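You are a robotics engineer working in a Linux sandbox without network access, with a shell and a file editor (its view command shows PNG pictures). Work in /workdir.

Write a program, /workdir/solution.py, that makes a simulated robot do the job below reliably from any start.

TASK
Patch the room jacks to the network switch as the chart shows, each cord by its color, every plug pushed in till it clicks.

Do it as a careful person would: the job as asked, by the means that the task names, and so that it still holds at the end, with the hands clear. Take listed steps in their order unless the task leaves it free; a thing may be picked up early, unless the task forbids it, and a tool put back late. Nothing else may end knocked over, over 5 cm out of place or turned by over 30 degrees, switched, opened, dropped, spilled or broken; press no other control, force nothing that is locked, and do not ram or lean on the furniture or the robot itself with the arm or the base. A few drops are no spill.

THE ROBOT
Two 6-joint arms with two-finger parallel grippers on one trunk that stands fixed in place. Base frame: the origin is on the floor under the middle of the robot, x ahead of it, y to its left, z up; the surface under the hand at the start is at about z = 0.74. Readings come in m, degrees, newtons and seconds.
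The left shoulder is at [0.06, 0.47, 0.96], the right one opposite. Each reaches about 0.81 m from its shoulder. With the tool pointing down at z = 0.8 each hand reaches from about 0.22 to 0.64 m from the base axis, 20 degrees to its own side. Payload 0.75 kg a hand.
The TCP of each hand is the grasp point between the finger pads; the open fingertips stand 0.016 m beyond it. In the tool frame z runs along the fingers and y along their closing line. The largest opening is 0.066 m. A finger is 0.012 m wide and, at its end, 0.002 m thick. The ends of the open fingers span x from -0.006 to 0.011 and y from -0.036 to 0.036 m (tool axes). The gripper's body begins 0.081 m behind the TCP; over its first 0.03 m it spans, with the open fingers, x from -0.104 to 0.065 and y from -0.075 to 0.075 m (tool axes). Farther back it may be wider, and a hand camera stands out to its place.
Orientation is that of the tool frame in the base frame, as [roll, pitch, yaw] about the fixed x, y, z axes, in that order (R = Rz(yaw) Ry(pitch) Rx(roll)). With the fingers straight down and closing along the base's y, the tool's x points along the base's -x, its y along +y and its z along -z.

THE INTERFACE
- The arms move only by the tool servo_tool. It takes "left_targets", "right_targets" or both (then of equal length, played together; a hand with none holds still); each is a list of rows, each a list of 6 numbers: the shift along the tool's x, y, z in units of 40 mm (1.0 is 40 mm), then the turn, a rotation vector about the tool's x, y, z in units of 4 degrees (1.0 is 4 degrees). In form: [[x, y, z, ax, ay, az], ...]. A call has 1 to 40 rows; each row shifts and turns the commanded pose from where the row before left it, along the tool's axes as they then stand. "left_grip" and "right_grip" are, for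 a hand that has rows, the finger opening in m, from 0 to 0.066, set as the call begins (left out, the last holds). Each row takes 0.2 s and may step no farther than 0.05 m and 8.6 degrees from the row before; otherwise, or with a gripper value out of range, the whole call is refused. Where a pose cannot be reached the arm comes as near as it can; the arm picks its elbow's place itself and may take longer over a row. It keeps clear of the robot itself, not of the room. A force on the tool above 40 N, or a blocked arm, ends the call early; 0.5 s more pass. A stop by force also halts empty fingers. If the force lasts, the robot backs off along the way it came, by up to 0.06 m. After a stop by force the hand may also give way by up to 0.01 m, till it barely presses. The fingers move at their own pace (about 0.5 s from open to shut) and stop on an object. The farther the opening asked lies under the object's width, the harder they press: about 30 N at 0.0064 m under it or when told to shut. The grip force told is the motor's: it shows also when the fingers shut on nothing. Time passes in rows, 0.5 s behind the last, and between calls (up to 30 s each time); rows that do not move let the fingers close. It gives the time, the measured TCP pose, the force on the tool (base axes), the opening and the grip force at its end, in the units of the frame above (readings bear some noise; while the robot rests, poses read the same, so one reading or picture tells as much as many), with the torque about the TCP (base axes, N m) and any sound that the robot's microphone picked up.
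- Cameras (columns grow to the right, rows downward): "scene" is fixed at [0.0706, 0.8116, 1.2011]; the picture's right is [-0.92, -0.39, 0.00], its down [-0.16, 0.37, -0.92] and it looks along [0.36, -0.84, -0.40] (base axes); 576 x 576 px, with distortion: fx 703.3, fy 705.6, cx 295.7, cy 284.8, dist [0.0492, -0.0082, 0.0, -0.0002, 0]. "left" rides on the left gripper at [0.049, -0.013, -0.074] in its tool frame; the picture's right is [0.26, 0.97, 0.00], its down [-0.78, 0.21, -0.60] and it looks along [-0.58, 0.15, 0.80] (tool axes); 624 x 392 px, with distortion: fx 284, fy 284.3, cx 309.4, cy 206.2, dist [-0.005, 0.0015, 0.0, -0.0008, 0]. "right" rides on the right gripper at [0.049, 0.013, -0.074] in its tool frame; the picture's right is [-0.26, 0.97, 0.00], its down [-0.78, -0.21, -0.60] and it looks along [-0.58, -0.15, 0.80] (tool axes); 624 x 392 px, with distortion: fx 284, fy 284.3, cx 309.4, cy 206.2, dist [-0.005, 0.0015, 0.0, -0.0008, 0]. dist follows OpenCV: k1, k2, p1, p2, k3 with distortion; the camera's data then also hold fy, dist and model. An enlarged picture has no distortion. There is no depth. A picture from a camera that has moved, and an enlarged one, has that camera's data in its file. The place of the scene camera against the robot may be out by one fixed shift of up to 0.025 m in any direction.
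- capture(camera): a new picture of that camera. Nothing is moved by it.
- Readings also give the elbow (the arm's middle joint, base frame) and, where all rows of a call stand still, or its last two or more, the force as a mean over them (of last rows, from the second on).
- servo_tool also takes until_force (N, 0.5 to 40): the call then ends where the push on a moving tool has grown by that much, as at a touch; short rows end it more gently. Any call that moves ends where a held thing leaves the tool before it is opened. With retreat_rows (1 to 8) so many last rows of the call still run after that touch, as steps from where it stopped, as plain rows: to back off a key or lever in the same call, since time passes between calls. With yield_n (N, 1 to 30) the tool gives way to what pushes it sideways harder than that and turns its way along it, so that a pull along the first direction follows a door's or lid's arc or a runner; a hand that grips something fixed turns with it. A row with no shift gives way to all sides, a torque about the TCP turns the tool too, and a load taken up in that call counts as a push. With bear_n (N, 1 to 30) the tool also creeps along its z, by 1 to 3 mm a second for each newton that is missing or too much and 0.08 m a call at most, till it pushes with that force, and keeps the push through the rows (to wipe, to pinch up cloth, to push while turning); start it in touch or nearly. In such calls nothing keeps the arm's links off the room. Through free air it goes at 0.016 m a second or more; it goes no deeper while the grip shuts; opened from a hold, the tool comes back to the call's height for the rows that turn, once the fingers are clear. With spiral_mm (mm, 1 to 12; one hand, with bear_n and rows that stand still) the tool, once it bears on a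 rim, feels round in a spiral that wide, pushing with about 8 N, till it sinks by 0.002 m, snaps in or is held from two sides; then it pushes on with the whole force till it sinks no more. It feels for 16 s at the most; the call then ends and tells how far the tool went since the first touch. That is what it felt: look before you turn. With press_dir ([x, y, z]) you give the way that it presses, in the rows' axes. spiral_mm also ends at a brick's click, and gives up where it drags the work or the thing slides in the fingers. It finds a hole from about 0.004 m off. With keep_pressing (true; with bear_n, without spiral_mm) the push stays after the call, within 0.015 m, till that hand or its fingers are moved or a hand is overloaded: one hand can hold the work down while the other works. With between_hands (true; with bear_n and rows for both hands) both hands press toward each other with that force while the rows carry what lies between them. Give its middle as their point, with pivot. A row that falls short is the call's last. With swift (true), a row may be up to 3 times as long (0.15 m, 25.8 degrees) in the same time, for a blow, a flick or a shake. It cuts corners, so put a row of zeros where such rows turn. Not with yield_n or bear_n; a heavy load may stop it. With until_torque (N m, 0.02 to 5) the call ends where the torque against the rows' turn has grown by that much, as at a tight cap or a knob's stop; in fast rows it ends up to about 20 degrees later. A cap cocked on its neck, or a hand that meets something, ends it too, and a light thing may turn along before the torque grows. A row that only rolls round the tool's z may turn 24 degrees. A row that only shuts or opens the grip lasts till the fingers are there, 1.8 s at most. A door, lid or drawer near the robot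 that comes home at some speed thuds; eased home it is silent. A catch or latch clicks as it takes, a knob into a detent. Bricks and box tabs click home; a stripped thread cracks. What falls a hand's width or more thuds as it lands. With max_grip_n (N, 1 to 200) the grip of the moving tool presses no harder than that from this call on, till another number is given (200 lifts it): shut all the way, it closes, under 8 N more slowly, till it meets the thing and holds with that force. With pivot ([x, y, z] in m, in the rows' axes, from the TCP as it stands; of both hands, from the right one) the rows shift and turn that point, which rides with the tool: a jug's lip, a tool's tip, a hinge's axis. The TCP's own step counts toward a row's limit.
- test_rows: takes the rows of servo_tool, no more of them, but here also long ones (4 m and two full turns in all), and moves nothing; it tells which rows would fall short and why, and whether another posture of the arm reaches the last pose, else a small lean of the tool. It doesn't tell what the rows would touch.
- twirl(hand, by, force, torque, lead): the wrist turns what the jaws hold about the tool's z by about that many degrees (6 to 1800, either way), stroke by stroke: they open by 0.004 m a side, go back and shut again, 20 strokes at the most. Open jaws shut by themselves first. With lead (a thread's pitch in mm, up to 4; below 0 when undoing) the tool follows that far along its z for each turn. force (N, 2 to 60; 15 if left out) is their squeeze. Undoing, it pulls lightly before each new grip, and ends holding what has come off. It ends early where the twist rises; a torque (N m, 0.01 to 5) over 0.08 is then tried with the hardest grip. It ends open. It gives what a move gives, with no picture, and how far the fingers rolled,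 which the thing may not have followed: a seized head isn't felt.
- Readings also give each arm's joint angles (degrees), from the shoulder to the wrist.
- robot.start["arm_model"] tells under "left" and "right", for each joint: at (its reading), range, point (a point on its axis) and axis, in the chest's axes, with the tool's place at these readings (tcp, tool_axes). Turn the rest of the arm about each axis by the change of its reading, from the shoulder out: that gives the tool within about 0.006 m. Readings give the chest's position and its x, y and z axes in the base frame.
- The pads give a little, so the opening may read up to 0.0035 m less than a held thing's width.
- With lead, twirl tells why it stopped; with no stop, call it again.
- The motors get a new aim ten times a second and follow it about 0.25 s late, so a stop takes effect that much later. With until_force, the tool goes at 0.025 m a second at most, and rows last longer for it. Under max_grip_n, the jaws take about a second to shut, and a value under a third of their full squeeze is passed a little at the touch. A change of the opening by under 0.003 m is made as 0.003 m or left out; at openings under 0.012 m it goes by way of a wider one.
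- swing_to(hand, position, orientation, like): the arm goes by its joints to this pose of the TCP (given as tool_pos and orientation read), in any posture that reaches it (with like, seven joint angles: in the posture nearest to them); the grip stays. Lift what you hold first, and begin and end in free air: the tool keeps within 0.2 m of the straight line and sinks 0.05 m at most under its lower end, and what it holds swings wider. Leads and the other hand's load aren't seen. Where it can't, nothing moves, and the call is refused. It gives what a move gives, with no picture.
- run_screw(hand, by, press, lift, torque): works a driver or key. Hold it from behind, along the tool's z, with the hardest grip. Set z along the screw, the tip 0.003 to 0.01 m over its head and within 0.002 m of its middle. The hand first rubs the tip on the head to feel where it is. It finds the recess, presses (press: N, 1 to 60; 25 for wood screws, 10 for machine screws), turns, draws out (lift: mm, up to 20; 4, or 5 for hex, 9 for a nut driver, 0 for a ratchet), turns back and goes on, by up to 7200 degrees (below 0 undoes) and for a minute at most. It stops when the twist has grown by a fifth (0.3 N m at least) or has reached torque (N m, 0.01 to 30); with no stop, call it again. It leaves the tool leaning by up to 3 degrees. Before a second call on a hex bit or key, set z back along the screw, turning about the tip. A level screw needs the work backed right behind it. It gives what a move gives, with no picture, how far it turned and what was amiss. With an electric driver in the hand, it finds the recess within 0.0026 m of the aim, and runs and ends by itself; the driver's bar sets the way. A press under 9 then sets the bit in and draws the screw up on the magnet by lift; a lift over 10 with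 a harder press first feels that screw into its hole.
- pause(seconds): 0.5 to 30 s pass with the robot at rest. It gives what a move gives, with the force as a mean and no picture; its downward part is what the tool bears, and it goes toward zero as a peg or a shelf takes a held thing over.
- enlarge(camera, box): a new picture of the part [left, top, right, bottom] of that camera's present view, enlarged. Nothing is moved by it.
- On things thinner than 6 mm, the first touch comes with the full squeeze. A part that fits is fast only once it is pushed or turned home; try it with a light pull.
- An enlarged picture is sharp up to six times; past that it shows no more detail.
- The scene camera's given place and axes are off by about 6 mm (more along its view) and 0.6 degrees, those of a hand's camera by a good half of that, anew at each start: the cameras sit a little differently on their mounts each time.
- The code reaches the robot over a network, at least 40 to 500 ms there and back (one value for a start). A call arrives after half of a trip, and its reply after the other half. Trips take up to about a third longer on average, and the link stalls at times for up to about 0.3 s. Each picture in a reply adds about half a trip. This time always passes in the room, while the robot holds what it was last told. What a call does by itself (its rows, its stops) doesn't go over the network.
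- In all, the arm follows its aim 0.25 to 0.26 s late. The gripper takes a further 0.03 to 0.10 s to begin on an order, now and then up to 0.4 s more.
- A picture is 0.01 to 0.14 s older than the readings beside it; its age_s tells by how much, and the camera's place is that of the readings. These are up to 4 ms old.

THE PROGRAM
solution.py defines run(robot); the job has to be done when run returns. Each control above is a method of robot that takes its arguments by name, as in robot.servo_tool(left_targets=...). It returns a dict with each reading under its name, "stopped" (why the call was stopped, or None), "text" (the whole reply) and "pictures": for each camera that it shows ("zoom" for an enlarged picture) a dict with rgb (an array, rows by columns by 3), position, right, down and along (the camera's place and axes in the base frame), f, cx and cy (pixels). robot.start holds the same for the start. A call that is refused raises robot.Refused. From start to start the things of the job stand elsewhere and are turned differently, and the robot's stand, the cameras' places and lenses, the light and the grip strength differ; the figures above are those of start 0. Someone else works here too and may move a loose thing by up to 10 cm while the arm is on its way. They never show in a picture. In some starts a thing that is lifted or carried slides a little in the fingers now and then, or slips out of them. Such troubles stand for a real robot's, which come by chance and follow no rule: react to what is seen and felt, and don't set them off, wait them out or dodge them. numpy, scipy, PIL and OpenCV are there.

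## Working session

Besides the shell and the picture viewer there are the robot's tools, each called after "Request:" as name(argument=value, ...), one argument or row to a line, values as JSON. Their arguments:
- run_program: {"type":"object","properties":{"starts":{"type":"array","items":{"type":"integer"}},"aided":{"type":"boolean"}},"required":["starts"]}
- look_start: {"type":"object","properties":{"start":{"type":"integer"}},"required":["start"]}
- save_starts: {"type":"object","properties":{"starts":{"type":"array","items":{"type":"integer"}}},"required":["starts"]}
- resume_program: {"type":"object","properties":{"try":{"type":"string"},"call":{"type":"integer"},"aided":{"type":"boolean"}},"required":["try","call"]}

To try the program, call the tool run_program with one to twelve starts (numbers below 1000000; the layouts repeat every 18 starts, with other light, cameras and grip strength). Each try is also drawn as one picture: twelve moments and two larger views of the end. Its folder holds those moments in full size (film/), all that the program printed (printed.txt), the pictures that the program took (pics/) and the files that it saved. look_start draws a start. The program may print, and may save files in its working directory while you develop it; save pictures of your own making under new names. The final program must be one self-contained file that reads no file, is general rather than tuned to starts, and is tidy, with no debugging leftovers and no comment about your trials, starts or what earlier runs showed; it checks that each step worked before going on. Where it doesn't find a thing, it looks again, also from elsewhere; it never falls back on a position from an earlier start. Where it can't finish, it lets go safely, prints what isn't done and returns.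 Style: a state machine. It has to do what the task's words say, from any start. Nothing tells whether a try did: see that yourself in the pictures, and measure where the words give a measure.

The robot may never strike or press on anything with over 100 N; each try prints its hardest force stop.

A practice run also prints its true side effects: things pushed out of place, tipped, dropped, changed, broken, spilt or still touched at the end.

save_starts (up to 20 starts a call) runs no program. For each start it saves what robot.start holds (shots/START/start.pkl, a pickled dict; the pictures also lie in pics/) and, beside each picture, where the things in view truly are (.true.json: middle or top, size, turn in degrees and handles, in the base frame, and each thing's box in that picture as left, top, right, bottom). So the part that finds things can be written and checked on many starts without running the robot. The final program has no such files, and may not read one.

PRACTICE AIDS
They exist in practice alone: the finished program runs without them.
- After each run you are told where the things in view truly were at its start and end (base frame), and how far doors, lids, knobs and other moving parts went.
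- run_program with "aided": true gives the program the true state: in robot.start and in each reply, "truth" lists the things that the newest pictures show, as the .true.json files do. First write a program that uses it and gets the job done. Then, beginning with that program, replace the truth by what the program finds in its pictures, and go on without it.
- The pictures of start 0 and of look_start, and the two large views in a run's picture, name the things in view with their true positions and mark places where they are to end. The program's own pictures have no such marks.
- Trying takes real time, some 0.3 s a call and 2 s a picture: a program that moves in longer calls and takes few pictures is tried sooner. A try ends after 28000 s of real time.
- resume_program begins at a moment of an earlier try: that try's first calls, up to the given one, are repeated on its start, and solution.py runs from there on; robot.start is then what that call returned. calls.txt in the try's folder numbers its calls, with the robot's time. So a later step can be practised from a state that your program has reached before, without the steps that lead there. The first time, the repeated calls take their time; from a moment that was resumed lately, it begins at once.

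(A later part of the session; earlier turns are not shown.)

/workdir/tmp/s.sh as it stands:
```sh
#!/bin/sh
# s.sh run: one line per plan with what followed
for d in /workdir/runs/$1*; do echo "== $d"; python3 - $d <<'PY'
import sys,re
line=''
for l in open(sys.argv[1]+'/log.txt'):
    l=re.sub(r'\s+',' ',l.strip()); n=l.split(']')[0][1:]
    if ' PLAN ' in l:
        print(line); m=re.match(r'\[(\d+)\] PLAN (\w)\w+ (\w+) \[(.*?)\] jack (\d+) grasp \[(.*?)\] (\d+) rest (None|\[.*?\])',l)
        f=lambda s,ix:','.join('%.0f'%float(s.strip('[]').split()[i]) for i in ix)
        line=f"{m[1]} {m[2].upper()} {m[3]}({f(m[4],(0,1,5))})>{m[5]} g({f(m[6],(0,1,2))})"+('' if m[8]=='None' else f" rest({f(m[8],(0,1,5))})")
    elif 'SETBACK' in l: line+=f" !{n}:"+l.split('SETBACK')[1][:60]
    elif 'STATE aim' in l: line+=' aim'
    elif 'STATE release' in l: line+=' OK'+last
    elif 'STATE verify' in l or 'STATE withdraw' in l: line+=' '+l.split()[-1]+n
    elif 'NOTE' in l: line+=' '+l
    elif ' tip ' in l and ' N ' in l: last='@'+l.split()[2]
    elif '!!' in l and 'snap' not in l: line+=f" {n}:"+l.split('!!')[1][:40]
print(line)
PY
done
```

Request:
run_program(
  starts=[21,22,23,25,26,27,28,29,30,31,32,33],
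)

```text
start 21: the program crashed; ended at 169 s after 85 calls; force stops 0; side effects: none; picture: runs/026_start21/film.png
truly, at the start (base frame, m): blue patch cord middle [0.396, -0.031, 0.744]; blue plug middle [0.306, 0.057, 0.746], turned 34.0 degrees; blue plug middle [0.34, 0.077, 0.747], turned 40.0 degrees; red patch cord middle [0.368, 0.303, 0.743]; red plug middle [0.423, 0.198, 0.747], turned -139.0 degrees; red plug middle [0.459, 0.214, 0.746], turned -144.0 degrees; green patch cord middle [0.419, -0.02, 0.745]; green plug middle [0.394, 0.102, 0.746], turned -2.0 degrees; green plug middle [0.442, 0.103, 0.746], turned 2.0 degrees; yellow patch cord middle [0.391, 0.291, 0.745]; yellow plug middle [0.311, 0.199, 0.747], turned 153.0 degrees; yellow plug middle [0.349, 0.172, 0.746], turned 153.0 degrees; beige star tile middle [0.42, -0.285, 0.745], turned -89.0 degrees; black border strip middle [0.335, -0.315, 0.747], turned -90.0 degrees; black and red corner tile middle [0.51, -0.285, 0.745], turned -88.0 degrees; plain red tile middle [0.42, -0.37, 0.745], turned -3.0 degrees
truly, at the end (base frame, m): blue patch cord middle [0.396, -0.031, 0.744]; blue plug middle [0.306, 0.057, 0.746], turned 34.0 degrees; blue plug middle [0.34, 0.077, 0.747], turned 40.0 degrees; red patch cord middle [0.373, 0.308, 0.753]; red plug middle [0.407, 0.194, 0.747], turned -143.0 degrees; red plug middle [0.503, 0.27, 0.79], turned -91.0 degrees; green patch cord middle [0.419, -0.02, 0.745]; green plug middle [0.394, 0.102, 0.746], turned -2.0 degrees; green plug middle [0.442, 0.103, 0.746], turned 2.0 degrees; yellow patch cord middle [0.355, 0.299, 0.75]; yellow plug middle [0.305, 0.186, 0.746], turned 169.0 degrees; yellow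 plug middle [0.353, 0.175, 0.746], turned 168.0 degrees; green tile spacer middle [0.345, -0.428, 0.753], turned -90.0 degrees; green tile spacer middle [0.345, -0.481, 0.753], turned -90.0 degrees; chrome sleeve middle [0.36, 0.53, 0.763], turned -90.0 degrees; black border strip middle [0.335, -0.315, 0.747], turned -90.0 degrees
Traceback (most recent call last):
  File "solution.py", line 50, in logged_run
    try: Job(robot).run()
         ~~~~~~~~~~~~~~^^
  File "solution.py", line 1506, in run
    state = state()
  File "solution.py", line 1829, in take
    self.go(arm, self.tool_at_plug(self.landing, HOVER), grasp.opening)
    ~~~~~~~^^^^^^^^^^^^^^^^^^^^^^^^^^^^^^^^^^^^^^^^^^^^^^^^^^^^^^^^^^^^
  File "solution.py", line 1541, in go
    arm.travel(ends[1], goal, grip=grip)
    ~~~~~~~~~~^^^^^^^^^^^^^^^^^^^^^^^^^^
  File "solution.py", line 1044, in travel
    if not self.play(commands + commands[-1:] * 2 + [reached + sag], grip):
           ~~~~~~~~~^^^^^^^^^^^^^^^^^^^^^^^^^^^^^^^^^^^^^^^^^^^^^^^^^^^^^^
  File "solution.py", line 1024, in play
    reply = self.robot.servo_tool(**{self.name + "_targets": rows[first:first + 40]}, **options)
  File "solution.py", line 31, in call
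    if _STATE["n"] >= _STATE["most"] or _time.time() - _STATE["began"] > _STATE["seconds"]: raise SystemError("call budget")
                                                                                            ^^^^^^^^^^^^^^^^^^^^^^^^^^^^^^^^
SystemError: call budget

start 22: the program crashed; ended at 147 s after 85 calls; force stops 0; side effects: none; picture: runs/026_start22/film.png
truly, at the start (base frame, m): blue patch cord middle [0.373, -0.132, 0.743]; blue plug middle [0.303, -0.028, 0.746], turned 23.0 degrees; blue plug middle [0.344, -0.013, 0.746], turned 23.0 degrees; red patch cord middle [0.413, 0.244, 0.744]; red plug middle [0.436, 0.122, 0.746], turned -156.0 degrees; red plug middle [0.493, 0.144, 0.748], turned -155.0 degrees; green patch cord middle [0.414, -0.159, 0.744]; green plug middle [0.414, -0.035, 0.747], turned -8.0 degrees; green plug middle [0.435, -0.039, 0.746], turned 2.0 degrees; yellow patch cord middle [0.487, 0.155, 0.743]; yellow plug middle [0.446, 0.037, 0.746], turned 174.0 degrees; yellow plug middle [0.494, 0.031, 0.746], turned 173.0 degrees; beige star tile middle [0.42, -0.385, 0.745], turned -89.0 degrees; black border strip middle [0.335, -0.415, 0.747], turned -90.0 degrees; black and red corner tile middle [0.51, -0.385, 0.745], turned -88.0 degrees; chrome sleeve middle [0.36, 0.43, 0.763], turned -90.0 degrees
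truly, at the end (base frame, m): blue patch cord middle [0.373, -0.132, 0.743]; blue plug middle [0.303, -0.028, 0.746], turned 23.0 degrees; blue plug middle [0.344, -0.013, 0.746], turned 23.0 degrees; red patch cord middle [0.362, 0.192, 0.754]; red plug middle [0.432, 0.126, 0.747], turned -97.0 degrees; red plug middle [0.503, 0.17, 0.79], turned -90.0 degrees; green patch cord middle [0.414, -0.159, 0.744]; green plug middle [0.414, -0.035, 0.747], turned -8.0 degrees; green plug middle [0.435, -0.039, 0.746], turned 2.0 degrees; yellow patch cord middle [0.485, 0.155, 0.743]; yellow plug middle [0.447, 0.037, 0.746], turned 174.0 degrees; yellow plug middle [0.494, 0.031, 0.746], turned 173.0 degrees; black border strip middle [0.335, -0.415, 0.747], turned -90.0 degrees; green tile spacer middle [0.345, -0.528, 0.753], turned -90.0 degrees; green tile spacer middle [0.345, -0.581, 0.753], turned -90.0 degrees; plain red tile middle [0.42, -0.47, 0.745], turned -3.0 degrees
Traceback (most recent call last):
  File "solution.py", line 50, in logged_run
    try: Job(robot).run()
         ~~~~~~~~~~~~~~^^
  File "solution.py", line 1506, in run
    state = state()
  File "solution.py", line 1813, in peek
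    if not self.sight_plug(12 * MM, ANY_ROLL):
           ~~~~~~~~~~~~~~~^^^^^^^^^^^^^^^^^^^
  File "solution.py", line 1668, in sight_plug
    view = arm.look_closely(apply(expected, corners(PLUG_BODY + np.array([[-1], [1]]) * (wide + 2 * MM)))).of_colour(colour)
           ~~~~~~~~~~~~~~~~^^^^^^^^^^^^^^^^^^^^^^^^^^^^^^^^^^^^^^^^^^^^^^^^^^^^^^^^^^^^^^^^^^^^^^^^^^^^^^^
  File "solution.py", line 1087, in look_closely
    return self.view_of(self.listen(self.robot.enlarge(camera=self.name, box=box))["pictures"]["zoom"])
                                    ~~~~~~~~~~~~~~~~~~^^^^^^^^^^^^^^^^^^^^^^^^^^^
  File "solution.py", line 31, in call
    if _STATE["n"] >= _STATE["most"] or _time.time() - _STATE["began"] > _STATE["seconds"]: raise SystemError("call budget")
                                                                                            ^^^^^^^^^^^^^^^^^^^^^^^^^^^^^^^^
SystemError: call budget

start 23: the program crashed; ended at 140 s after 85 calls; force stops 0; side effects: none; picture: runs/026_start23/film.png
truly, at the start (base frame, m): blue patch cord middle [0.305, -0.141, 0.743]; blue plug middle [0.266, -0.023, 0.746], turned 7.0 degrees; blue plug middle [0.313, -0.017, 0.746], turned 7.0 degrees; red patch cord middle [0.386, 0.226, 0.743]; red plug middle [0.352, 0.106, 0.746], turned 176.0 degrees; red plug middle [0.4, 0.102, 0.746], turned 176.0 degrees; green patch cord middle [0.402, -0.223, 0.743]; green plug middle [0.348, -0.11, 0.746], turned 15.0 degrees; green plug middle [0.394, -0.098, 0.746], turned 15.0 degrees; yellow patch cord middle [0.294, 0.232, 0.743]; yellow plug middle [0.247, 0.117, 0.746], turned 168.0 degrees; yellow plug middle [0.294, 0.107, 0.746], turned 168.0 degrees; chrome sleeve middle [0.31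, 0.43, 0.763], turned -90.0 degrees; red scrap tray middle [0.44, 0.46, 0.754], turned -90.0 degrees; worn brown cartridge middle [0.328, 0.51, 0.783], turned -90.0 degrees; beige star tile middle [0.37, -0.385, 0.745], turned -89.0 degrees
truly, at the end (base frame, m): blue patch cord middle [0.305, -0.141, 0.743]; blue plug middle [0.266, -0.023, 0.746], turned 7.0 degrees; blue plug middle [0.313, -0.017, 0.746], turned 7.0 degrees; red patch cord middle [0.363, 0.233, 0.754]; red plug middle [0.353, 0.108, 0.746], turned -177.0 degrees; red plug middle [0.453, 0.17, 0.79], turned -90.0 degrees; green patch cord middle [0.402, -0.223, 0.743]; green plug middle [0.348, -0.11, 0.746], turned 15.0 degrees; green plug middle [0.394, -0.098, 0.746], turned 15.0 degrees; yellow patch cord middle [0.293, 0.232, 0.743]; yellow plug middle [0.247, 0.117, 0.746], turned 168.0 degrees; yellow plug middle [0.294, 0.107, 0.746], turned 168.0 degrees; chrome sleeve middle [0.31, 0.43, 0.763], turned -90.0 degrees; worn brown cartridge middle [0.328, 0.51, 0.783], turned -90.0 degrees; beige star tile middle [0.37, -0.385, 0.745], turned -89.0 degrees; black and red corner tile middle [0.46, -0.385, 0.745], turned -88.0 degrees
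Traceback (most recent call last):
  File "solution.py", line 50, in logged_run
    try: Job(robot).run()
         ~~~~~~~~~~~~~~^^
  File "solution.py", line 1506, in run
    state = state()
  File "solution.py", line 1832, in take
    if not self.sight_plug(5 * MM if seen else 10 * MM) and not seen:
           ~~~~~~~~~~~~~~~^^^^^^^^^^^^^^^^^^^^^^^^^^^^^
  File "solution.py", line 1668, in sight_plug
    view = arm.look_closely(apply(expected, corners(PLUG_BODY + np.array([[-1], [1]]) * (wide + 2 * MM)))).of_colour(colour)
           ~~~~~~~~~~~~~~~~^^^^^^^^^^^^^^^^^^^^^^^^^^^^^^^^^^^^^^^^^^^^^^^^^^^^^^^^^^^^^^^^^^^^^^^^^^^^^^^
  File "solution.py", line 1087, in look_closely
    return self.view_of(self.listen(self.robot.enlarge(camera=self.name, box=box))["pictures"]["zoom"])
                                    ~~~~~~~~~~~~~~~~~~^^^^^^^^^^^^^^^^^^^^^^^^^^^
  File "solution.py", line 31, in call
    if _STATE["n"] >= _STATE["most"] or _time.time() - _STATE["began"] > _STATE["seconds"]: raise SystemError("call budget")
                                                                                            ^^^^^^^^^^^^^^^^^^^^^^^^^^^^^^^^
SystemError: call budget

start 25: the program crashed; ended at 148 s after 85 calls; force stops 0; side effects: patch yellow b is still touched; picture: runs/026_start25/film.png
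truly, at the start (base frame, m): blue patch cord middle [0.263, 0.008, 0.744]; blue plug middle [0.222, 0.129, 0.746], turned 8.0 degrees; blue plug middle [0.27, 0.129, 0.746], turned 8.0 degrees; red patch cord middle [0.404, 0.394, 0.743]; red plug middle [0.338, 0.293, 0.746], turned 150.0 degrees; red plug middle [0.38, 0.269, 0.746], turned 150.0 degrees; green patch cord middle [0.291, -0.118, 0.743]; green plug middle [0.325, 0.002, 0.747], turned -29.0 degrees; green plug middle [0.359, -0.016, 0.746], turned -24.0 degrees; yellow patch cord middle [0.309, 0.269, 0.743]; yellow plug middle [0.332, 0.161, 0.746], turned -179.0 degrees; yellow plug middle [0.38, 0.162, 0.746], turned -179.0 degrees; chrome sleeve middle [0.26, 0.58, 0.763], turned -90.0 degrees; red scrap tray middle [0.39, 0.61, 0.754], turned -90.0 degrees; beige star tile middle [0.32, -0.235, 0.745], turned -89.0 degrees; worn brown cartridge middle [0.278, 0.66, 0.783], turned -90.0 degrees
truly, at the end (base frame, m): blue patch cord middle [0.263, 0.008, 0.744]; blue plug middle [0.222, 0.129, 0.746], turned 8.0 degrees; blue plug middle [0.27, 0.129, 0.746], turned 8.0 degrees; red patch cord middle [0.395, 0.4, 0.744]; red plug middle [0.339, 0.294, 0.746], turned 147.0 degrees; red plug middle [0.324, 0.303, 0.747], turned 134.0 degrees; green patch cord middle [0.291, -0.118, 0.743]; green plug middle [0.325, 0.002, 0.747], turned -29.0 degrees; green plug middle [0.359, -0.016, 0.746], turned -24.0 degrees; yellow patch cord middle [0.305, 0.266, 0.743]; yellow plug middle [0.332, 0.161, 0.746], turned -179.0 degrees; yellow plug middle [0.381, 0.162, 0.749], turned -176.0 degrees; green tile spacer middle [0.245, -0.431, 0.753], turned -90.0 degrees; green tile spacer middle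 [0.245, -0.378, 0.753], turned -90.0 degrees; patch chart middle [0.679, 0.146, 0.873], turned -79.0 degrees; tile layout board middle [0.415, -0.51, 0.75], turned -90.0 degrees
Traceback (most recent call last):
  File "solution.py", line 50, in logged_run
    try: Job(robot).run()
         ~~~~~~~~~~~~~~^^
  File "solution.py", line 1506, in run
    state = state()
  File "solution.py", line 1851, in lift
    arm.travel(drawn, backed_off(drawn, HOVER), step=12 * MM)
    ~~~~~~~~~~^^^^^^^^^^^^^^^^^^^^^^^^^^^^^^^^^^^^^^^^^^^^^^^
  File "solution.py", line 1044, in travel
    if not self.play(commands + commands[-1:] * 2 + [reached + sag], grip):
           ~~~~~~~~~^^^^^^^^^^^^^^^^^^^^^^^^^^^^^^^^^^^^^^^^^^^^^^^^^^^^^^
  File "solution.py", line 1024, in play
    reply = self.robot.servo_tool(**{self.name + "_targets": rows[first:first + 40]}, **options)
  File "solution.py", line 31, in call
    if _STATE["n"] >= _STATE["most"] or _time.time() - _STATE["began"] > _STATE["seconds"]: raise SystemError("call budget")
                                                                                            ^^^^^^^^^^^^^^^^^^^^^^^^^^^^^^^^
SystemError: call budget

start 26: the program crashed; ended at 136 s after 85 calls; force stops 0; side effects: none; picture: runs/026_start26/film.png
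truly, at the start (base frame, m): blue patch cord middle [0.258, -0.275, 0.743]; blue plug middle [0.247, -0.151, 0.746], turned -6.0 degrees; blue plug middle [0.295, -0.157, 0.746], turned -6.0 degrees; red patch cord middle [0.341, 0.163, 0.743]; red plug middle [0.344, 0.038, 0.746], turned -168.0 degrees; red plug middle [0.391, 0.049, 0.746], turned -168.0 degrees; green patch cord middle [0.398, -0.307, 0.743]; green plug middle [0.353, -0.191, 0.746], turned 10.0 degrees; green plug middle [0.4, -0.182, 0.746], turned 10.0 degrees; yellow patch cord middle [0.282, 0.057, 0.743]; yellow plug middle [0.29, -0.067, 0.746], turned -165.0 degrees; yellow plug middle [0.337, -0.055, 0.746], turned -165.0 degrees; beige star tile middle [0.37, -0.435, 0.745], turned -89.0 degrees; black and red corner tile middle [0.46, -0.435, 0.745], turned -88.0 degrees; black border strip middle [0.285, -0.465, 0.747], turned -90.0 degrees; plain red tile middle [0.55, -0.435, 0.745], turned -2.0 degrees
truly, at the end (base frame, m): blue patch cord middle [0.258, -0.275, 0.743]; blue plug middle [0.295, -0.157, 0.746], turned -7.0 degrees; red patch cord middle [0.341, 0.163, 0.743]; red plug middle [0.344, 0.038, 0.746], turned -168.0 degrees; red plug middle [0.391, 0.049, 0.746], turned -168.0 degrees; green patch cord middle [0.345, -0.161, 0.758]; green plug middle [0.436, -0.093, 0.746], turned -64.0 degrees; green plug middle [0.452, -0.11, 0.79], turned -90.0 degrees; yellow patch cord middle [0.282, 0.057, 0.743]; yellow plug middle [0.29, -0.067, 0.746], turned -165.0 degrees; yellow plug middle [0.337, -0.055, 0.746], turned -165.0 degrees; black border strip middle [0.285, -0.465, 0.747], turned -90.0 degrees; beige star tile middle [0.37, -0.435, 0.745], turned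 -89.0 degrees; plain red tile middle [0.37, -0.52, 0.745], turned -3.0 degrees; green tile spacer middle [0.295, -0.578, 0.753], turned -90.0 degrees; black and red corner tile middle [0.46, -0.435, 0.745], turned -88.0 degrees
Traceback (most recent call last):
  File "solution.py", line 50, in logged_run
    try: Job(robot).run()
         ~~~~~~~~~~~~~~^^
  File "solution.py", line 1506, in run
    state = state()
  File "solution.py", line 1834, in take
    arm.travel(self.tool_at_plug(self.landing, 0 if self.landing else 4 * MM), step=6 * MM, free=not self.landing)
    ~~~~~~~~~~^^^^^^^^^^^^^^^^^^^^^^^^^^^^^^^^^^^^^^^^^^^^^^^^^^^^^^^^^^^^^^^^^^^^^^^^^^^^^^^^^^^^^^^^^^^^^^^^^^^^
  File "solution.py", line 1044, in travel
    if not self.play(commands + commands[-1:] * 2 + [reached + sag], grip):
           ~~~~~~~~~^^^^^^^^^^^^^^^^^^^^^^^^^^^^^^^^^^^^^^^^^^^^^^^^^^^^^^
  File "solution.py", line 1024, in play
    reply = self.robot.servo_tool(**{self.name + "_targets": rows[first:first + 40]}, **options)
  File "solution.py", line 31, in call
    if _STATE["n"] >= _STATE["most"] or _time.time() - _STATE["began"] > _STATE["seconds"]: raise SystemError("call budget")
                                                                                            ^^^^^^^^^^^^^^^^^^^^^^^^^^^^^^^^
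SystemError: call budget

start 27: the program crashed; ended at 185 s after 85 calls; force stops 0; side effects: none; picture: runs/026_start27/film.png
truly, at the start (base frame, m): blue patch cord middle [0.294, -0.042, 0.743]; blue plug middle [0.265, 0.079, 0.746], turned 3.0 degrees; blue plug middle [0.312, 0.081, 0.746], turned 2.0 degrees; red patch cord middle [0.358, 0.32, 0.744]; red plug middle [0.379, 0.199, 0.746], turned -161.0 degrees; red plug middle [0.421, 0.212, 0.746], turned -158.0 degrees; green patch cord middle [0.379, -0.15, 0.743]; green plug middle [0.365, -0.026, 0.746], turned -4.0 degrees; green plug middle [0.413, -0.03, 0.746], turned -4.0 degrees; yellow patch cord middle [0.303, 0.34, 0.744]; yellow plug middle [0.273, 0.217, 0.746], turned 178.0 degrees; yellow plug middle [0.31, 0.221, 0.746], turned 169.0 degrees; beige star tile middle [0.37, -0.285, 0.745], turned -89.0 degrees; black and red corner tile middle [0.46, -0.285, 0.745], turned -88.0 degrees; black border strip middle [0.285, -0.315, 0.747], turned -90.0 degrees; plain red tile middle [0.55, -0.285, 0.745], turned -2.0 degrees
truly, at the end (base frame, m): blue patch cord middle [0.294, -0.042, 0.743]; red patch cord middle [0.345, 0.327, 0.754]; red plug middle [0.375, 0.212, 0.746], turned -153.0 degrees; red plug middle [0.453, 0.27, 0.79], turned -90.0 degrees; green patch cord middle [0.379, -0.15, 0.743]; green plug middle [0.365, -0.026, 0.746], turned -4.0 degrees; green plug middle [0.413, -0.03, 0.746], turned -4.0 degrees; yellow patch cord middle [0.298, 0.34, 0.744]; yellow plug middle [0.273, 0.217, 0.746], turned 178.0 degrees; yellow plug middle [0.31, 0.22, 0.746], turned 171.0 degrees; green tile spacer middle [0.295, -0.428, 0.753],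 turned -90.0 degrees; green tile spacer middle [0.295, -0.481, 0.753], turned -90.0 degrees; plain red tile middle [0.37, -0.37, 0.745], turned -3.0 degrees; chrome sleeve middle [0.31, 0.53, 0.763], turned -90.0 degrees; black border strip middle [0.285, -0.315, 0.747], turned -90.0 degrees; red scrap tray middle [0.44, 0.56, 0.754], turned -90.0 degrees
Traceback (most recent call last):
  File "solution.py", line 50, in logged_run
    try: Job(robot).run()
         ~~~~~~~~~~~~~~^^
  File "solution.py", line 1506, in run
    state = state()
  File "solution.py", line 1786, in survey
    self.bring(arm, self.lookout(arm, (x, aside * arm.side, 0.2), -10 * arm.side, pitch))
    ~~~~~~~~~~^^^^^^^^^^^^^^^^^^^^^^^^^^^^^^^^^^^^^^^^^^^^^^^^^^^^^^^^^^^^^^^^^^^^^^^^^^^
  File "solution.py", line 1554, in bring
    self.go(arm, goal, WIDE_OPEN)
    ~~~~~~~^^^^^^^^^^^^^^^^^^^^^^
  File "solution.py", line 1541, in go
    arm.travel(ends[1], goal, grip=grip)
    ~~~~~~~~~~^^^^^^^^^^^^^^^^^^^^^^^^^^
  File "solution.py", line 1044, in travel
    if not self.play(commands + commands[-1:] * 2 + [reached + sag], grip):
           ~~~~~~~~~^^^^^^^^^^^^^^^^^^^^^^^^^^^^^^^^^^^^^^^^^^^^^^^^^^^^^^
  File "solution.py", line 1024, in play
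    reply = self.robot.servo_tool(**{self.name + "_targets": rows[first:first + 40]}, **options)
  File "solution.py", line 31, in call
    if _STATE["n"] >= _STATE["most"] or _time.time() - _STATE["began"] > _STATE["seconds"]: raise SystemError("call budget")
                                                                                            ^^^^^^^^^^^^^^^^^^^^^^^^^^^^^^^^
SystemError: call budget

start 28: the program crashed; ended at 152 s after 85 calls; force stops 0; side effects: none; picture: runs/026_start28/film.png
truly, at the start (base frame, m): blue patch cord middle [0.239, -0.031, 0.743]; blue plug middle [0.251, 0.093, 0.746], turned -16.0 degrees; blue plug middle [0.297, 0.08, 0.746], turned -16.0 degrees; red patch cord middle [0.406, 0.366, 0.743]; red plug middle [0.393, 0.242, 0.746], turned -175.0 degrees; red plug middle [0.441, 0.246, 0.746], turned -175.0 degrees; green patch cord middle [0.39, 0.014, 0.743]; green plug middle [0.397, 0.138, 0.746], turned -14.0 degrees; green plug middle [0.444, 0.126, 0.746], turned -14.0 degrees; yellow patch cord middle [0.26, 0.299, 0.743]; yellow plug middle [0.276, 0.176, 0.746], turned -162.0 degrees; yellow plug middle [0.321, 0.191, 0.746], turned -162.0 degrees; beige star tile middle [0.37, -0.285, 0.745], turned -89.0 degrees; black and red corner tile middle [0.46, -0.285, 0.745], turned -88.0 degrees; black border strip middle [0.285, -0.315, 0.747], turned -90.0 degrees; chrome sleeve middle [0.31, 0.53, 0.763], turned -90.0 degrees
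truly, at the end (base frame, m): blue patch cord middle [0.239, -0.031, 0.743]; blue plug middle [0.251, 0.093, 0.746], turned -16.0 degrees; blue plug middle [0.297, 0.08, 0.746], turned -16.0 degrees; red patch cord middle [0.406, 0.366, 0.743]; red plug middle [0.393, 0.242, 0.746], turned -175.0 degrees; red plug middle [0.441, 0.246, 0.746], turned -175.0 degrees; green patch cord middle [0.39, 0.014, 0.743]; green plug middle [0.397, 0.138, 0.746], turned -14.0 degrees; green plug middle [0.444, 0.126, 0.746], turned -14.0 degrees; yellow patch cord middle [0.26, 0.299, 0.743]; yellow plug middle [0.276, 0.176, 0.746], turned -162.0 degrees; yellow plug middle [0.321, 0.191, 0.746], turned -162.0 degrees; chrome sleeve middle [0.31, 0.53, 0.763], turned -90.0 degrees; worn brown cartridge middle [0.328, 0.61, 0.783], turned -90.0 degrees; red scrap tray middle [0.44, 0.56, 0.754], turned -90.0 degrees; beige star tile middle [0.37, -0.285, 0.745], turned -89.0 degrees
Traceback (most recent call last):
  File "solution.py", line 50, in logged_run
    try: Job(robot).run()
         ~~~~~~~~~~~~~~^^
  File "solution.py", line 1506, in run
    state = state()
  File "solution.py", line 1767, in read_chart
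    view = arm.look_closely(apply(panel, corners(CHART_AREA)))
  File "solution.py", line 1087, in look_closely
    return self.view_of(self.listen(self.robot.enlarge(camera=self.name, box=box))["pictures"]["zoom"])
                                    ~~~~~~~~~~~~~~~~~~^^^^^^^^^^^^^^^^^^^^^^^^^^^
  File "solution.py", line 31, in call
    if _STATE["n"] >= _STATE["most"] or _time.time() - _STATE["began"] > _STATE["seconds"]: raise SystemError("call budget")
                                                                                            ^^^^^^^^^^^^^^^^^^^^^^^^^^^^^^^^
SystemError: call budget

start 29: the program crashed; ended at 145 s after 85 calls; force stops 0; side effects: none; picture: runs/026_start29/film.png
truly, at the start (base frame, m): blue patch cord middle [0.314, -0.035, 0.743]; blue plug middle [0.324, 0.089, 0.746], turned -16.0 degrees; blue plug middle [0.37, 0.076, 0.746], turned -16.0 degrees; red patch cord middle [0.44, 0.35, 0.743]; red plug middle [0.441, 0.228, 0.746], turned -174.0 degrees; red plug middle [0.488, 0.233, 0.746], turned -174.0 degrees; green patch cord middle [0.414, -0.062, 0.743]; green plug middle [0.422, 0.062, 0.746], turned -15.0 degrees; green plug middle [0.469, 0.05, 0.746], turned -15.0 degrees; yellow patch cord middle [0.429, 0.45, 0.743]; yellow plug middle [0.431, 0.326, 0.746], turned -168.0 degrees; yellow plug middle [0.478, 0.336, 0.746], turned -168.0 degrees; black border strip middle [0.335, -0.265, 0.747], turned -90.0 degrees; beige star tile middle [0.42, -0.235, 0.745], turned -89.0 degrees; black and red corner tile middle [0.51, -0.235, 0.745], turned -88.0 degrees; plain red tile middle [0.42, -0.32, 0.745], turned -3.0 degrees
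truly, at the end (base frame, m): blue patch cord middle [0.314, -0.035, 0.743]; blue plug middle [0.324, 0.089, 0.746], turned -16.0 degrees; blue plug middle [0.37, 0.076, 0.746], turned -16.0 degrees; red patch cord middle [0.426, 0.343, 0.745]; red plug middle [0.44, 0.224, 0.746], turned -165.0 degrees; red plug middle [0.488, 0.231, 0.746], turned -172.0 degrees; green patch cord middle [0.414, -0.062, 0.743]; green plug middle [0.422, 0.062, 0.746], turned -15.0 degrees; green plug middle [0.469, 0.05, 0.746], turned -15.0 degrees; yellow patch cord middle [0.372, 0.293, 0.777]; yellow plug middle [0.439, 0.331, 0.748], turned 24.0 degrees; yellow plug middle [0.503, 0.2, 0.79], turned -90.0 degrees; green tile spacer middle [0.345, -0.431, 0.753], turned -90.0 degrees; green tile spacer middle [0.345, -0.378, 0.753], turned -90.0 degrees; plain red tile middle [0.42, -0.32, 0.745], turned -3.0 degrees; black border strip middle [0.335, -0.265, 0.747], turned -90.0 degrees
Traceback (most recent call last):
  File "solution.py", line 50, in logged_run
    try: Job(robot).run()
         ~~~~~~~~~~~~~~^^
  File "solution.py", line 1506, in run
    state = state()
  File "solution.py", line 1787, in survey
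    view = arm.look()
  File "solution.py", line 1077, in look
    return self.view_of(self.listen(self.robot.capture(camera=self.name))["pictures"][self.name])
                                    ~~~~~~~~~~~~~~~~~~^^^^^^^^^^^^^^^^^^
  File "solution.py", line 31, in call
    if _STATE["n"] >= _STATE["most"] or _time.time() - _STATE["began"] > _STATE["seconds"]: raise SystemError("call budget")
                                                                                            ^^^^^^^^^^^^^^^^^^^^^^^^^^^^^^^^
SystemError: call budget

start 30: the program crashed; ended at 143 s after 85 calls; force stops 0; side effects: patch green a is still touched; picture: runs/026_start30/film.png
truly, at the start (base frame, m): blue patch cord middle [0.259, -0.094, 0.743]; blue plug middle [0.223, 0.025, 0.746], turned 6.0 degrees; blue plug middle [0.271, 0.03, 0.746], turned 6.0 degrees; red patch cord middle [0.383, 0.366, 0.743]; red plug middle [0.346, 0.249, 0.746], turned 170.0 degrees; red plug middle [0.393, 0.24, 0.746], turned 170.0 degrees; green patch cord middle [0.357, 0.018, 0.743]; green plug middle [0.346, 0.142, 0.746], turned -6.0 degrees; green plug middle [0.393, 0.137, 0.746], turned -6.0 degrees; yellow patch cord middle [0.293, 0.325, 0.743]; yellow plug middle [0.243, 0.21, 0.746], turned 167.0 degrees; yellow plug middle [0.29, 0.2, 0.746], turned 167.0 degrees; beige star tile middle [0.32, -0.235, 0.745], turned -89.0 degrees; black and red corner tile middle [0.41, -0.235, 0.745], turned -88.0 degrees; plain red tile middle [0.5, -0.235, 0.745], turned -2.0 degrees; black border strip middle [0.235, -0.265, 0.747], turned -90.0 degrees
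truly, at the end (base frame, m): blue patch cord middle [0.259, -0.094, 0.743]; blue plug middle [0.223, 0.025, 0.746], turned 6.0 degrees; blue plug middle [0.271, 0.03, 0.746], turned 6.0 degrees; red patch cord middle [0.383, 0.366, 0.743]; red plug middle [0.346, 0.249, 0.746], turned 170.0 degrees; red plug middle [0.393, 0.24, 0.746], turned 170.0 degrees; green patch cord middle [0.337, -0.011, 0.744]; green plug middle [0.344, 0.111, 0.748], turned -8.0 degrees; green plug middle [0.313, 0.106, 0.747], turned 15.0 degrees; yellow patch cord middle [0.293, 0.325, 0.743]; yellow plug middle [0.243, 0.21, 0.746], turned 167.0 degrees; yellow plug middle [0.29, 0.2, 0.746], turned 167.0 degrees; tile layout board middle [0.415, -0.51, 0.75], turned -90.0 degrees; plain red tile middle [0.32, -0.32, 0.745], turned -3.0 degrees; patch chart middle [0.65, 0.13, 0.873], turned -89.0 degrees; black and red corner tile middle [0.41, -0.32, 0.745], turned -87.0 degrees
Traceback (most recent call last):
  File "solution.py", line 50, in logged_run
    try: Job(robot).run()
         ~~~~~~~~~~~~~~^^
  File "solution.py", line 1506, in run
    state = state()
  File "solution.py", line 1851, in lift
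    arm.travel(drawn, backed_off(drawn, HOVER), step=12 * MM)
    ~~~~~~~~~~^^^^^^^^^^^^^^^^^^^^^^^^^^^^^^^^^^^^^^^^^^^^^^^
  File "solution.py", line 1044, in travel
    if not self.play(commands + commands[-1:] * 2 + [reached + sag], grip):
           ~~~~~~~~~^^^^^^^^^^^^^^^^^^^^^^^^^^^^^^^^^^^^^^^^^^^^^^^^^^^^^^
  File "solution.py", line 1024, in play
    reply = self.robot.servo_tool(**{self.name + "_targets": rows[first:first + 40]}, **options)
  File "solution.py", line 31, in call
    if _STATE["n"] >= _STATE["most"] or _time.time() - _STATE["began"] > _STATE["seconds"]: raise SystemError("call budget")
                                                                                            ^^^^^^^^^^^^^^^^^^^^^^^^^^^^^^^^
SystemError: call budget

start 31: the program crashed; ended at 162 s after 85 calls; force stops 0; side effects: patch green b is still touched; picture: runs/026_start31/film.png
truly, at the start (base frame, m): blue patch cord middle [0.26, -0.199, 0.743]; blue plug middle [0.239, -0.076, 0.746], turned -1.0 degrees; blue plug middle [0.287, -0.077, 0.746], turned -1.0 degrees; red patch cord middle [0.436, 0.196, 0.743]; red plug middle [0.381, 0.084, 0.746], turned 165.0 degrees; red plug middle [0.427, 0.072, 0.746], turned 165.0 degrees; green patch cord middle [0.447, -0.266, 0.743]; green plug middle [0.359, -0.177, 0.746], turned 33.0 degrees; green plug middle [0.399, -0.151, 0.746], turned 33.0 degrees; yellow patch cord middle [0.343, 0.086, 0.743]; yellow plug middle [0.319, -0.034, 0.746], turned 176.0 degrees; yellow plug middle [0.367, -0.037, 0.746], turned 176.0 degrees; beige star tile middle [0.37, -0.435, 0.745], turned -89.0 degrees; black and red corner tile middle [0.46, -0.435, 0.745], turned -88.0 degrees;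 black border strip middle [0.285, -0.465, 0.747], turned -90.0 degrees; chrome sleeve middle [0.31, 0.38, 0.763], turned -90.0 degrees
truly, at the end (base frame, m): blue patch cord middle [0.26, -0.199, 0.743]; blue plug middle [0.239, -0.076, 0.746], turned -1.0 degrees; blue plug middle [0.287, -0.077, 0.746], turned -1.0 degrees; red patch cord middle [0.443, 0.19, 0.743]; red plug middle [0.381, 0.084, 0.746], turned 165.0 degrees; red plug middle [0.425, 0.066, 0.746], turned 161.0 degrees; green patch cord middle [0.304, -0.128, 0.758]; green plug middle [0.406, -0.08, 0.747], turned -80.0 degrees; green plug middle [0.43, -0.109, 0.789], turned -90.0 degrees; yellow patch cord middle [0.343, 0.086, 0.743]; yellow plug middle [0.319, -0.034, 0.746], turned 176.0 degrees; yellow plug middle [0.367, -0.037, 0.746], turned 176.0 degrees; worn brown cartridge middle [0.328, 0.46, 0.783], turned -90.0 degrees; chrome sleeve middle [0.31, 0.38, 0.763], turned -90.0 degrees; red scrap tray middle [0.44, 0.41, 0.754], turned -90.0 degrees; patch chart middle [0.757, -0.029, 0.873], turned -96.0 degrees
Traceback (most recent call last):
  File "solution.py", line 50, in logged_run
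    try: Job(robot).run()
         ~~~~~~~~~~~~~~^^
  File "solution.py", line 1506, in run
    state = state()
  File "solution.py", line 1891, in enter
    arm.travel(self.tool_at_jack(-4 * MM), self.tool_at_jack(1 * MM), step=3 * MM, free=False)
    ~~~~~~~~~~^^^^^^^^^^^^^^^^^^^^^^^^^^^^^^^^^^^^^^^^^^^^^^^^^^^^^^^^^^^^^^^^^^^^^^^^^^^^^^^^
  File "solution.py", line 1044, in travel
    if not self.play(commands + commands[-1:] * 2 + [reached + sag], grip):
           ~~~~~~~~~^^^^^^^^^^^^^^^^^^^^^^^^^^^^^^^^^^^^^^^^^^^^^^^^^^^^^^
  File "solution.py", line 1024, in play
    reply = self.robot.servo_tool(**{self.name + "_targets": rows[first:first + 40]}, **options)
  File "solution.py", line 31, in call
    if _STATE["n"] >= _STATE["most"] or _time.time() - _STATE["began"] > _STATE["seconds"]: raise SystemError("call budget")
                                                                                            ^^^^^^^^^^^^^^^^^^^^^^^^^^^^^^^^
SystemError: call budget

start 32: the program crashed; ended at 146 s after 85 calls; force stops 0; side effects: none; picture: runs/026_start32/film.png
truly, at the start (base frame, m): blue patch cord middle [0.22, -0.191, 0.743]; blue plug middle [0.204, -0.068, 0.746], turned -4.0 degrees; blue plug middle [0.252, -0.071, 0.746], turned -4.0 degrees; red patch cord middle [0.293, 0.212, 0.744]; red plug middle [0.3, 0.091, 0.747], turned -164.0 degrees; red plug middle [0.346, 0.097, 0.746], turned -164.0 degrees; green patch cord middle [0.331, -0.16, 0.743]; green plug middle [0.341, -0.035, 0.746], turned -16.0 degrees; green plug middle [0.387, -0.048, 0.746], turned -16.0 degrees; yellow patch cord middle [0.26, 0.149, 0.743]; yellow plug middle [0.208, 0.037, 0.746], turned 170.0 degrees; yellow plug middle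 [0.255, 0.024, 0.746], turned 167.0 degrees; beige star tile middle [0.32, -0.385, 0.745], turned -89.0 degrees; black and red corner tile middle [0.41, -0.385, 0.745], turned -88.0 degrees; chrome sleeve middle [0.26, 0.43, 0.763], turned -90.0 degrees; black border strip middle [0.235, -0.415, 0.747], turned -90.0 degrees
truly, at the end (base frame, m): blue patch cord middle [0.219, -0.191, 0.743]; blue plug middle [0.204, -0.068, 0.746], turned -4.0 degrees; blue plug middle [0.251, -0.07, 0.746], turned -6.0 degrees; red patch cord middle [0.293, 0.212, 0.744]; red plug middle [0.3, 0.091, 0.747], turned -164.0 degrees; red plug middle [0.346, 0.097, 0.746], turned -164.0 degrees; green patch cord middle [0.286, -0.103, 0.757]; green plug middle [0.361, -0.015, 0.747], turned -54.0 degrees; green plug middle [0.403, -0.06, 0.79], turned -90.0 degrees; yellow patch cord middle [0.26, 0.149, 0.743]; yellow plug middle [0.208, 0.037, 0.746], turned 170.0 degrees; yellow plug middle [0.255, 0.024, 0.746], turned 167.0 degrees; plain red tile middle [0.32, -0.47, 0.745], turned -3.0 degrees; beige star tile middle [0.32, -0.385, 0.745], turned -89.0 degrees; black border strip middle [0.235, -0.415, 0.747], turned -90.0 degrees; green tile spacer middle [0.245, -0.528, 0.753], turned -90.0 degrees
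Traceback (most recent call last):
  File "solution.py", line 50, in logged_run
    try: Job(robot).run()
         ~~~~~~~~~~~~~~^^
  File "solution.py", line 1506, in run
    state = state()
  File "solution.py", line 1822, in peek
    view = arm.look_closely(apply(pose, corners(np.array([[-75, -22, -6], [20, 22, 15]]) * MM)))
  File "solution.py", line 1087, in look_closely
    return self.view_of(self.listen(self.robot.enlarge(camera=self.name, box=box))["pictures"]["zoom"])
                                    ~~~~~~~~~~~~~~~~~~^^^^^^^^^^^^^^^^^^^^^^^^^^^
  File "solution.py", line 31, in call
    if _STATE["n"] >= _STATE["most"] or _time.time() - _STATE["began"] > _STATE["seconds"]: raise SystemError("call budget")
                                                                                            ^^^^^^^^^^^^^^^^^^^^^^^^^^^^^^^^
SystemError: call budget

start 33: the program crashed; ended at 135 s after 85 calls; force stops 0; side effects: none; picture: runs/026_start33/film.png
truly, at the start (base frame, m): blue patch cord middle [0.251, -0.197, 0.743]; blue plug middle [0.277, -0.076, 0.746], turned -23.0 degrees; blue plug middle [0.321, -0.095, 0.746], turned -23.0 degrees; red patch cord middle [0.388, 0.163, 0.743]; red plug middle [0.379, 0.039, 0.746], turned -173.0 degrees; red plug middle [0.427, 0.045, 0.746], turned -173.0 degrees; green patch cord middle [0.408, -0.21, 0.743]; green plug middle [0.378, -0.089, 0.746], turned 3.0 degrees; green plug middle [0.426, -0.087, 0.746], turned 3.0 degrees; yellow patch cord middle [0.259, 0.141, 0.743]; yellow plug middle [0.282, 0.019, 0.746], turned -159.0 degrees; yellow plug middle [0.327, 0.036, 0.746], turned -159.0 degrees; beige star tile middle [0.37, -0.385, 0.745], turned -89.0 degrees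; black and red corner tile middle [0.46, -0.385, 0.745], turned -88.0 degrees; chrome sleeve middle [0.31, 0.43, 0.763], turned -90.0 degrees; black border strip middle [0.285, -0.415, 0.747], turned -90.0 degrees
truly, at the end (base frame, m): blue patch cord middle [0.251, -0.197, 0.743]; blue plug middle [0.277, -0.076, 0.746], turned -23.0 degrees; blue plug middle [0.321, -0.095, 0.746], turned -23.0 degrees; red patch cord middle [0.388, 0.163, 0.743]; red plug middle [0.379, 0.039, 0.746], turned -173.0 degrees; red plug middle [0.427, 0.045, 0.746], turned -173.0 degrees; green patch cord middle [0.408, -0.21, 0.743]; green plug middle [0.378, -0.089, 0.746], turned 3.0 degrees; green plug middle [0.426, -0.087, 0.746], turned 3.0 degrees; yellow patch cord middle [0.259, 0.141, 0.743]; yellow plug middle [0.282, 0.019, 0.746], turned -159.0 degrees; yellow plug middle [0.327, 0.036, 0.746], turned -159.0 degrees; chrome sleeve middle [0.31, 0.43, 0.763], turned -90.0 degrees; red scrap tray middle [0.44, 0.46, 0.754], turned -90.0 degrees; beige star tile middle [0.37, -0.385, 0.745], turned -89.0 degrees; black border strip middle [0.285, -0.415, 0.747], turned -90.0 degrees
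Traceback (most recent call last):
  File "solution.py", line 50, in logged_run
    try: Job(robot).run()
         ~~~~~~~~~~~~~~^^
  File "solution.py", line 1506, in run
    state = state()
  File "solution.py", line 1765, in read_chart
    self.bring(arm, self.lookout(arm, (-0.16, aside, 0.2), yaw, 15))
    ~~~~~~~~~~^^^^^^^^^^^^^^^^^^^^^^^^^^^^^^^^^^^^^^^^^^^^^^^^^^^^^^
  File "solution.py", line 1552, in bring
    self.park(other)
    ~~~~~~~~~^^^^^^^
  File "solution.py", line 1546, in park
    self.go(arm, goal)
    ~~~~~~~^^^^^^^^^^^
  File "solution.py", line 1541, in go
    arm.travel(ends[1], goal, grip=grip)
    ~~~~~~~~~~^^^^^^^^^^^^^^^^^^^^^^^^^^
  File "solution.py", line 1044, in travel
    if not self.play(commands + commands[-1:] * 2 + [reached + sag], grip):
           ~~~~~~~~~^^^^^^^^^^^^^^^^^^^^^^^^^^^^^^^^^^^^^^^^^^^^^^^^^^^^^^
  File "solution.py", line 1024, in play
    reply = self.robot.servo_tool(**{self.name + "_targets": rows[first:first + 40]}, **options)
  File "solution.py", line 31, in call
    if _STATE["n"] >= _STATE["most"] or _time.time() - _STATE["began"] > _STATE["seconds"]: raise SystemError("call budget")
                                                                                            ^^^^^^^^^^^^^^^^^^^^^^^^^^^^^^^^
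SystemError: call budget
```

```bash
cd /workdir; tmp/s.sh 026; grep -h "CHART\|Error" runs/026*/log.txt
```

```text
== /workdir/runs/026_start21

48 L red(-51,81,-54)>1 g(-0,-25,0) aim OK@19
82 L red(-102,61,-53)>8 g(-0,-38,0)
== /workdir/runs/026_start22

46 L red(-22,106,-65)>1 g(22,-18,-0) aim OK@23
84 L red(-73,101,-8)>8 g(-0,-18,0) rest(-100,-0,17)
== /workdir/runs/026_start23

43 L red(-68,65,-96)>1 g(8,-18,0) aim OK@19
78 R green(-76,-111,106)>7 g(-8,-25,0)
== /workdir/runs/026_start25

50 L red(-46,83,-121)>1 g(13,18,180) rest(-85,160,-96)
74 L yellow(-38,-24,-89)>5 g(16,-32,0)
== /workdir/runs/026_start26

47 R green(-68,-145,100)>7 g(-8,-25,0) aim OK@11
77 L red(-73,62,-79)>1 g(-0,-25,0)
== /workdir/runs/026_start27

54 L red(-44,77,-69)>1 g(8,-38,0) aim OK@23
== /workdir/runs/026_start28
 !55: read_chart the chart can't be read
== /workdir/runs/026_start29

51 L yellow(-39,148,-78)>5 g(16,-25,0) aim OK@23
== /workdir/runs/026_start30

52 L green(-23,-25,84)>7 g(-24,0,180) rest(-100,-60,84)
74 L green(-71,-51,84)>7 g(-8,-25,0)
== /workdir/runs/026_start31

41 L red(-44,84,-106)>1 g(22,-18,-0) !55: carry the plug sits badly in the fingers
65 R green(-74,-116,123)>7 g(-16,-18,0) aim
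== /workdir/runs/026_start32

50 R green(-26,-62,74)>7 g(-22,-25,-0) aim OK@15
82 L green(-45,-33,36)>3 g(-8,-18,0)
== /workdir/runs/026_start33
 !48: read_chart the chart can't be read !72: read_chart the chart can't be read
[36] CHART {}
[38] CHART {'blue': (0, 6), 'red': (1, 8), 'green': (3, 7), 'yellow': (5, 10)}
    if _STATE["n"] >= _STATE["most"] or _time.time() - _STATE["began"] > _STATE["seconds"]: raise SystemError("call budget")
SystemError: call budget
[29] CHART {}
[31] CHART {'blue': (0, 6), 'red': (1, 8), 'green': (3, 7), 'yellow': (5, 10)}
    if _STATE["n"] >= _STATE["most"] or _time.time() - _STATE["began"] > _STATE["seconds"]: raise SystemError("call budget")
SystemError: call budget
[29] CHART {}
[31] CHART {'blue': (0, 6), 'red': (1, 8), 'green': (3, 7), 'yellow': (5, 10)}
    if _STATE["n"] >= _STATE["most"] or _time.time() - _STATE["began"] > _STATE["seconds"]: raise SystemError("call budget")
SystemError: call budget
[36] CHART {'blue': (0, 6), 'red': (1, 8), 'green': (3, 7), 'yellow': (5, 10)}
    if _STATE["n"] >= _STATE["most"] or _time.time() - _STATE["began"] > _STATE["seconds"]: raise SystemError("call budget")
SystemError: call budget
[29] CHART {}
[31] CHART {}
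[33] CHART {}
[35] CHART {}
[37] CHART {'blue': (0, 6), 'red': (1, 8), 'green': (3, 7), 'yellow': (5, 10)}
    if _STATE["n"] >= _STATE["most"] or _time.time() - _STATE["began"] > _STATE["seconds"]: raise SystemError("call budget")
SystemError: call budget
[36] CHART {}
[38] CHART {}
[40] CHART {'blue': (0, 6), 'red': (1, 8), 'green': (3, 7), 'yellow': (5, 10)}
    if _STATE["n"] >= _STATE["most"] or _time.time() - _STATE["began"] > _STATE["seconds"]: raise SystemError("call budget")
SystemError: call budget
[36] CHART {}
[38] CHART {}
[40] CHART {}
[42] CHART {}
[44] CHART {}
[47] CHART {}
[49] CHART {}
[51] CHART {}
[53] CHART {}
[55] CHART {}
[67] CHART {}
[69] CHART {}
[71] CHART {}
[73] CHART {}
[75] CHART {}
[78] CHART {}
[80] CHART {}
[82] CHART {}
[84] CHART {}
    view = arm.look_closely(apply(panel, corners(CHART_AREA)))
    if _STATE["n"] >= _STATE["most"] or _time.time() - _STATE["began"] > _STATE["seconds"]: raise SystemError("call budget")
SystemError: call budget
[39] CHART {'blue': (0, 6), 'red': (1, 8), 'green': (3, 7), 'yellow': (5, 10)}
    if _STATE["n"] >= _STATE["most"] or _time.time() - _STATE["began"] > _STATE["seconds"]: raise SystemError("call budget")
SystemError: call budget
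[36] CHART {}
[38] CHART {}
[40] CHART {}
[42] CHART {'blue': (0, 6), 'red': (1, 8), 'green': (3, 7), 'yellow': (5, 10)}
    if _STATE["n"] >= _STATE["most"] or _time.time() - _STATE["began"] > _STATE["seconds"]: raise SystemError("call budget")
SystemError: call budget
[29] CHART {}
[31] CHART {'blue': (0, 6), 'red': (1, 8), 'green': (3, 7), 'yellow': (5, 10)}
    if _STATE["n"] >= _STATE["most"] or _time.time() - _STATE["began"] > _STATE["seconds"]: raise SystemError("call budget")
SystemError: call budget
[29] CHART {}
[31] CHART {}
[33] CHART {}
[35] CHART {}
[37] CHART {}
[40] CHART {'blue': (0, 6), 'red': (1, 8), 'green': (3, 7), 'yellow': (5, 10)}
    if _STATE["n"] >= _STATE["most"] or _time.time() - _STATE["began"] > _STATE["seconds"]: raise SystemError("call budget")
SystemError: call budget
[29] CHART {}
[31] CHART {}
[33] CHART {}
[35] CHART {}
[37] CHART {}
[40] CHART {}
[42] CHART {}
[44] CHART {}
[46] CHART {}
[48] CHART {}
[53] CHART {}
[55] CHART {}
[57] CHART {}
[59] CHART {}
[61] CHART {}
[64] CHART {}
[66] CHART {}
[68] CHART {}
[70] CHART {}
[72] CHART {}
[77] CHART {}
[79] CHART {}
[81] CHART {}
[83] CHART {}
[85] CHART {}
    if _STATE["n"] >= _STATE["most"] or _time.time() - _STATE["began"] > _STATE["seconds"]: raise SystemError("call budget")
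SystemError: call budget
```

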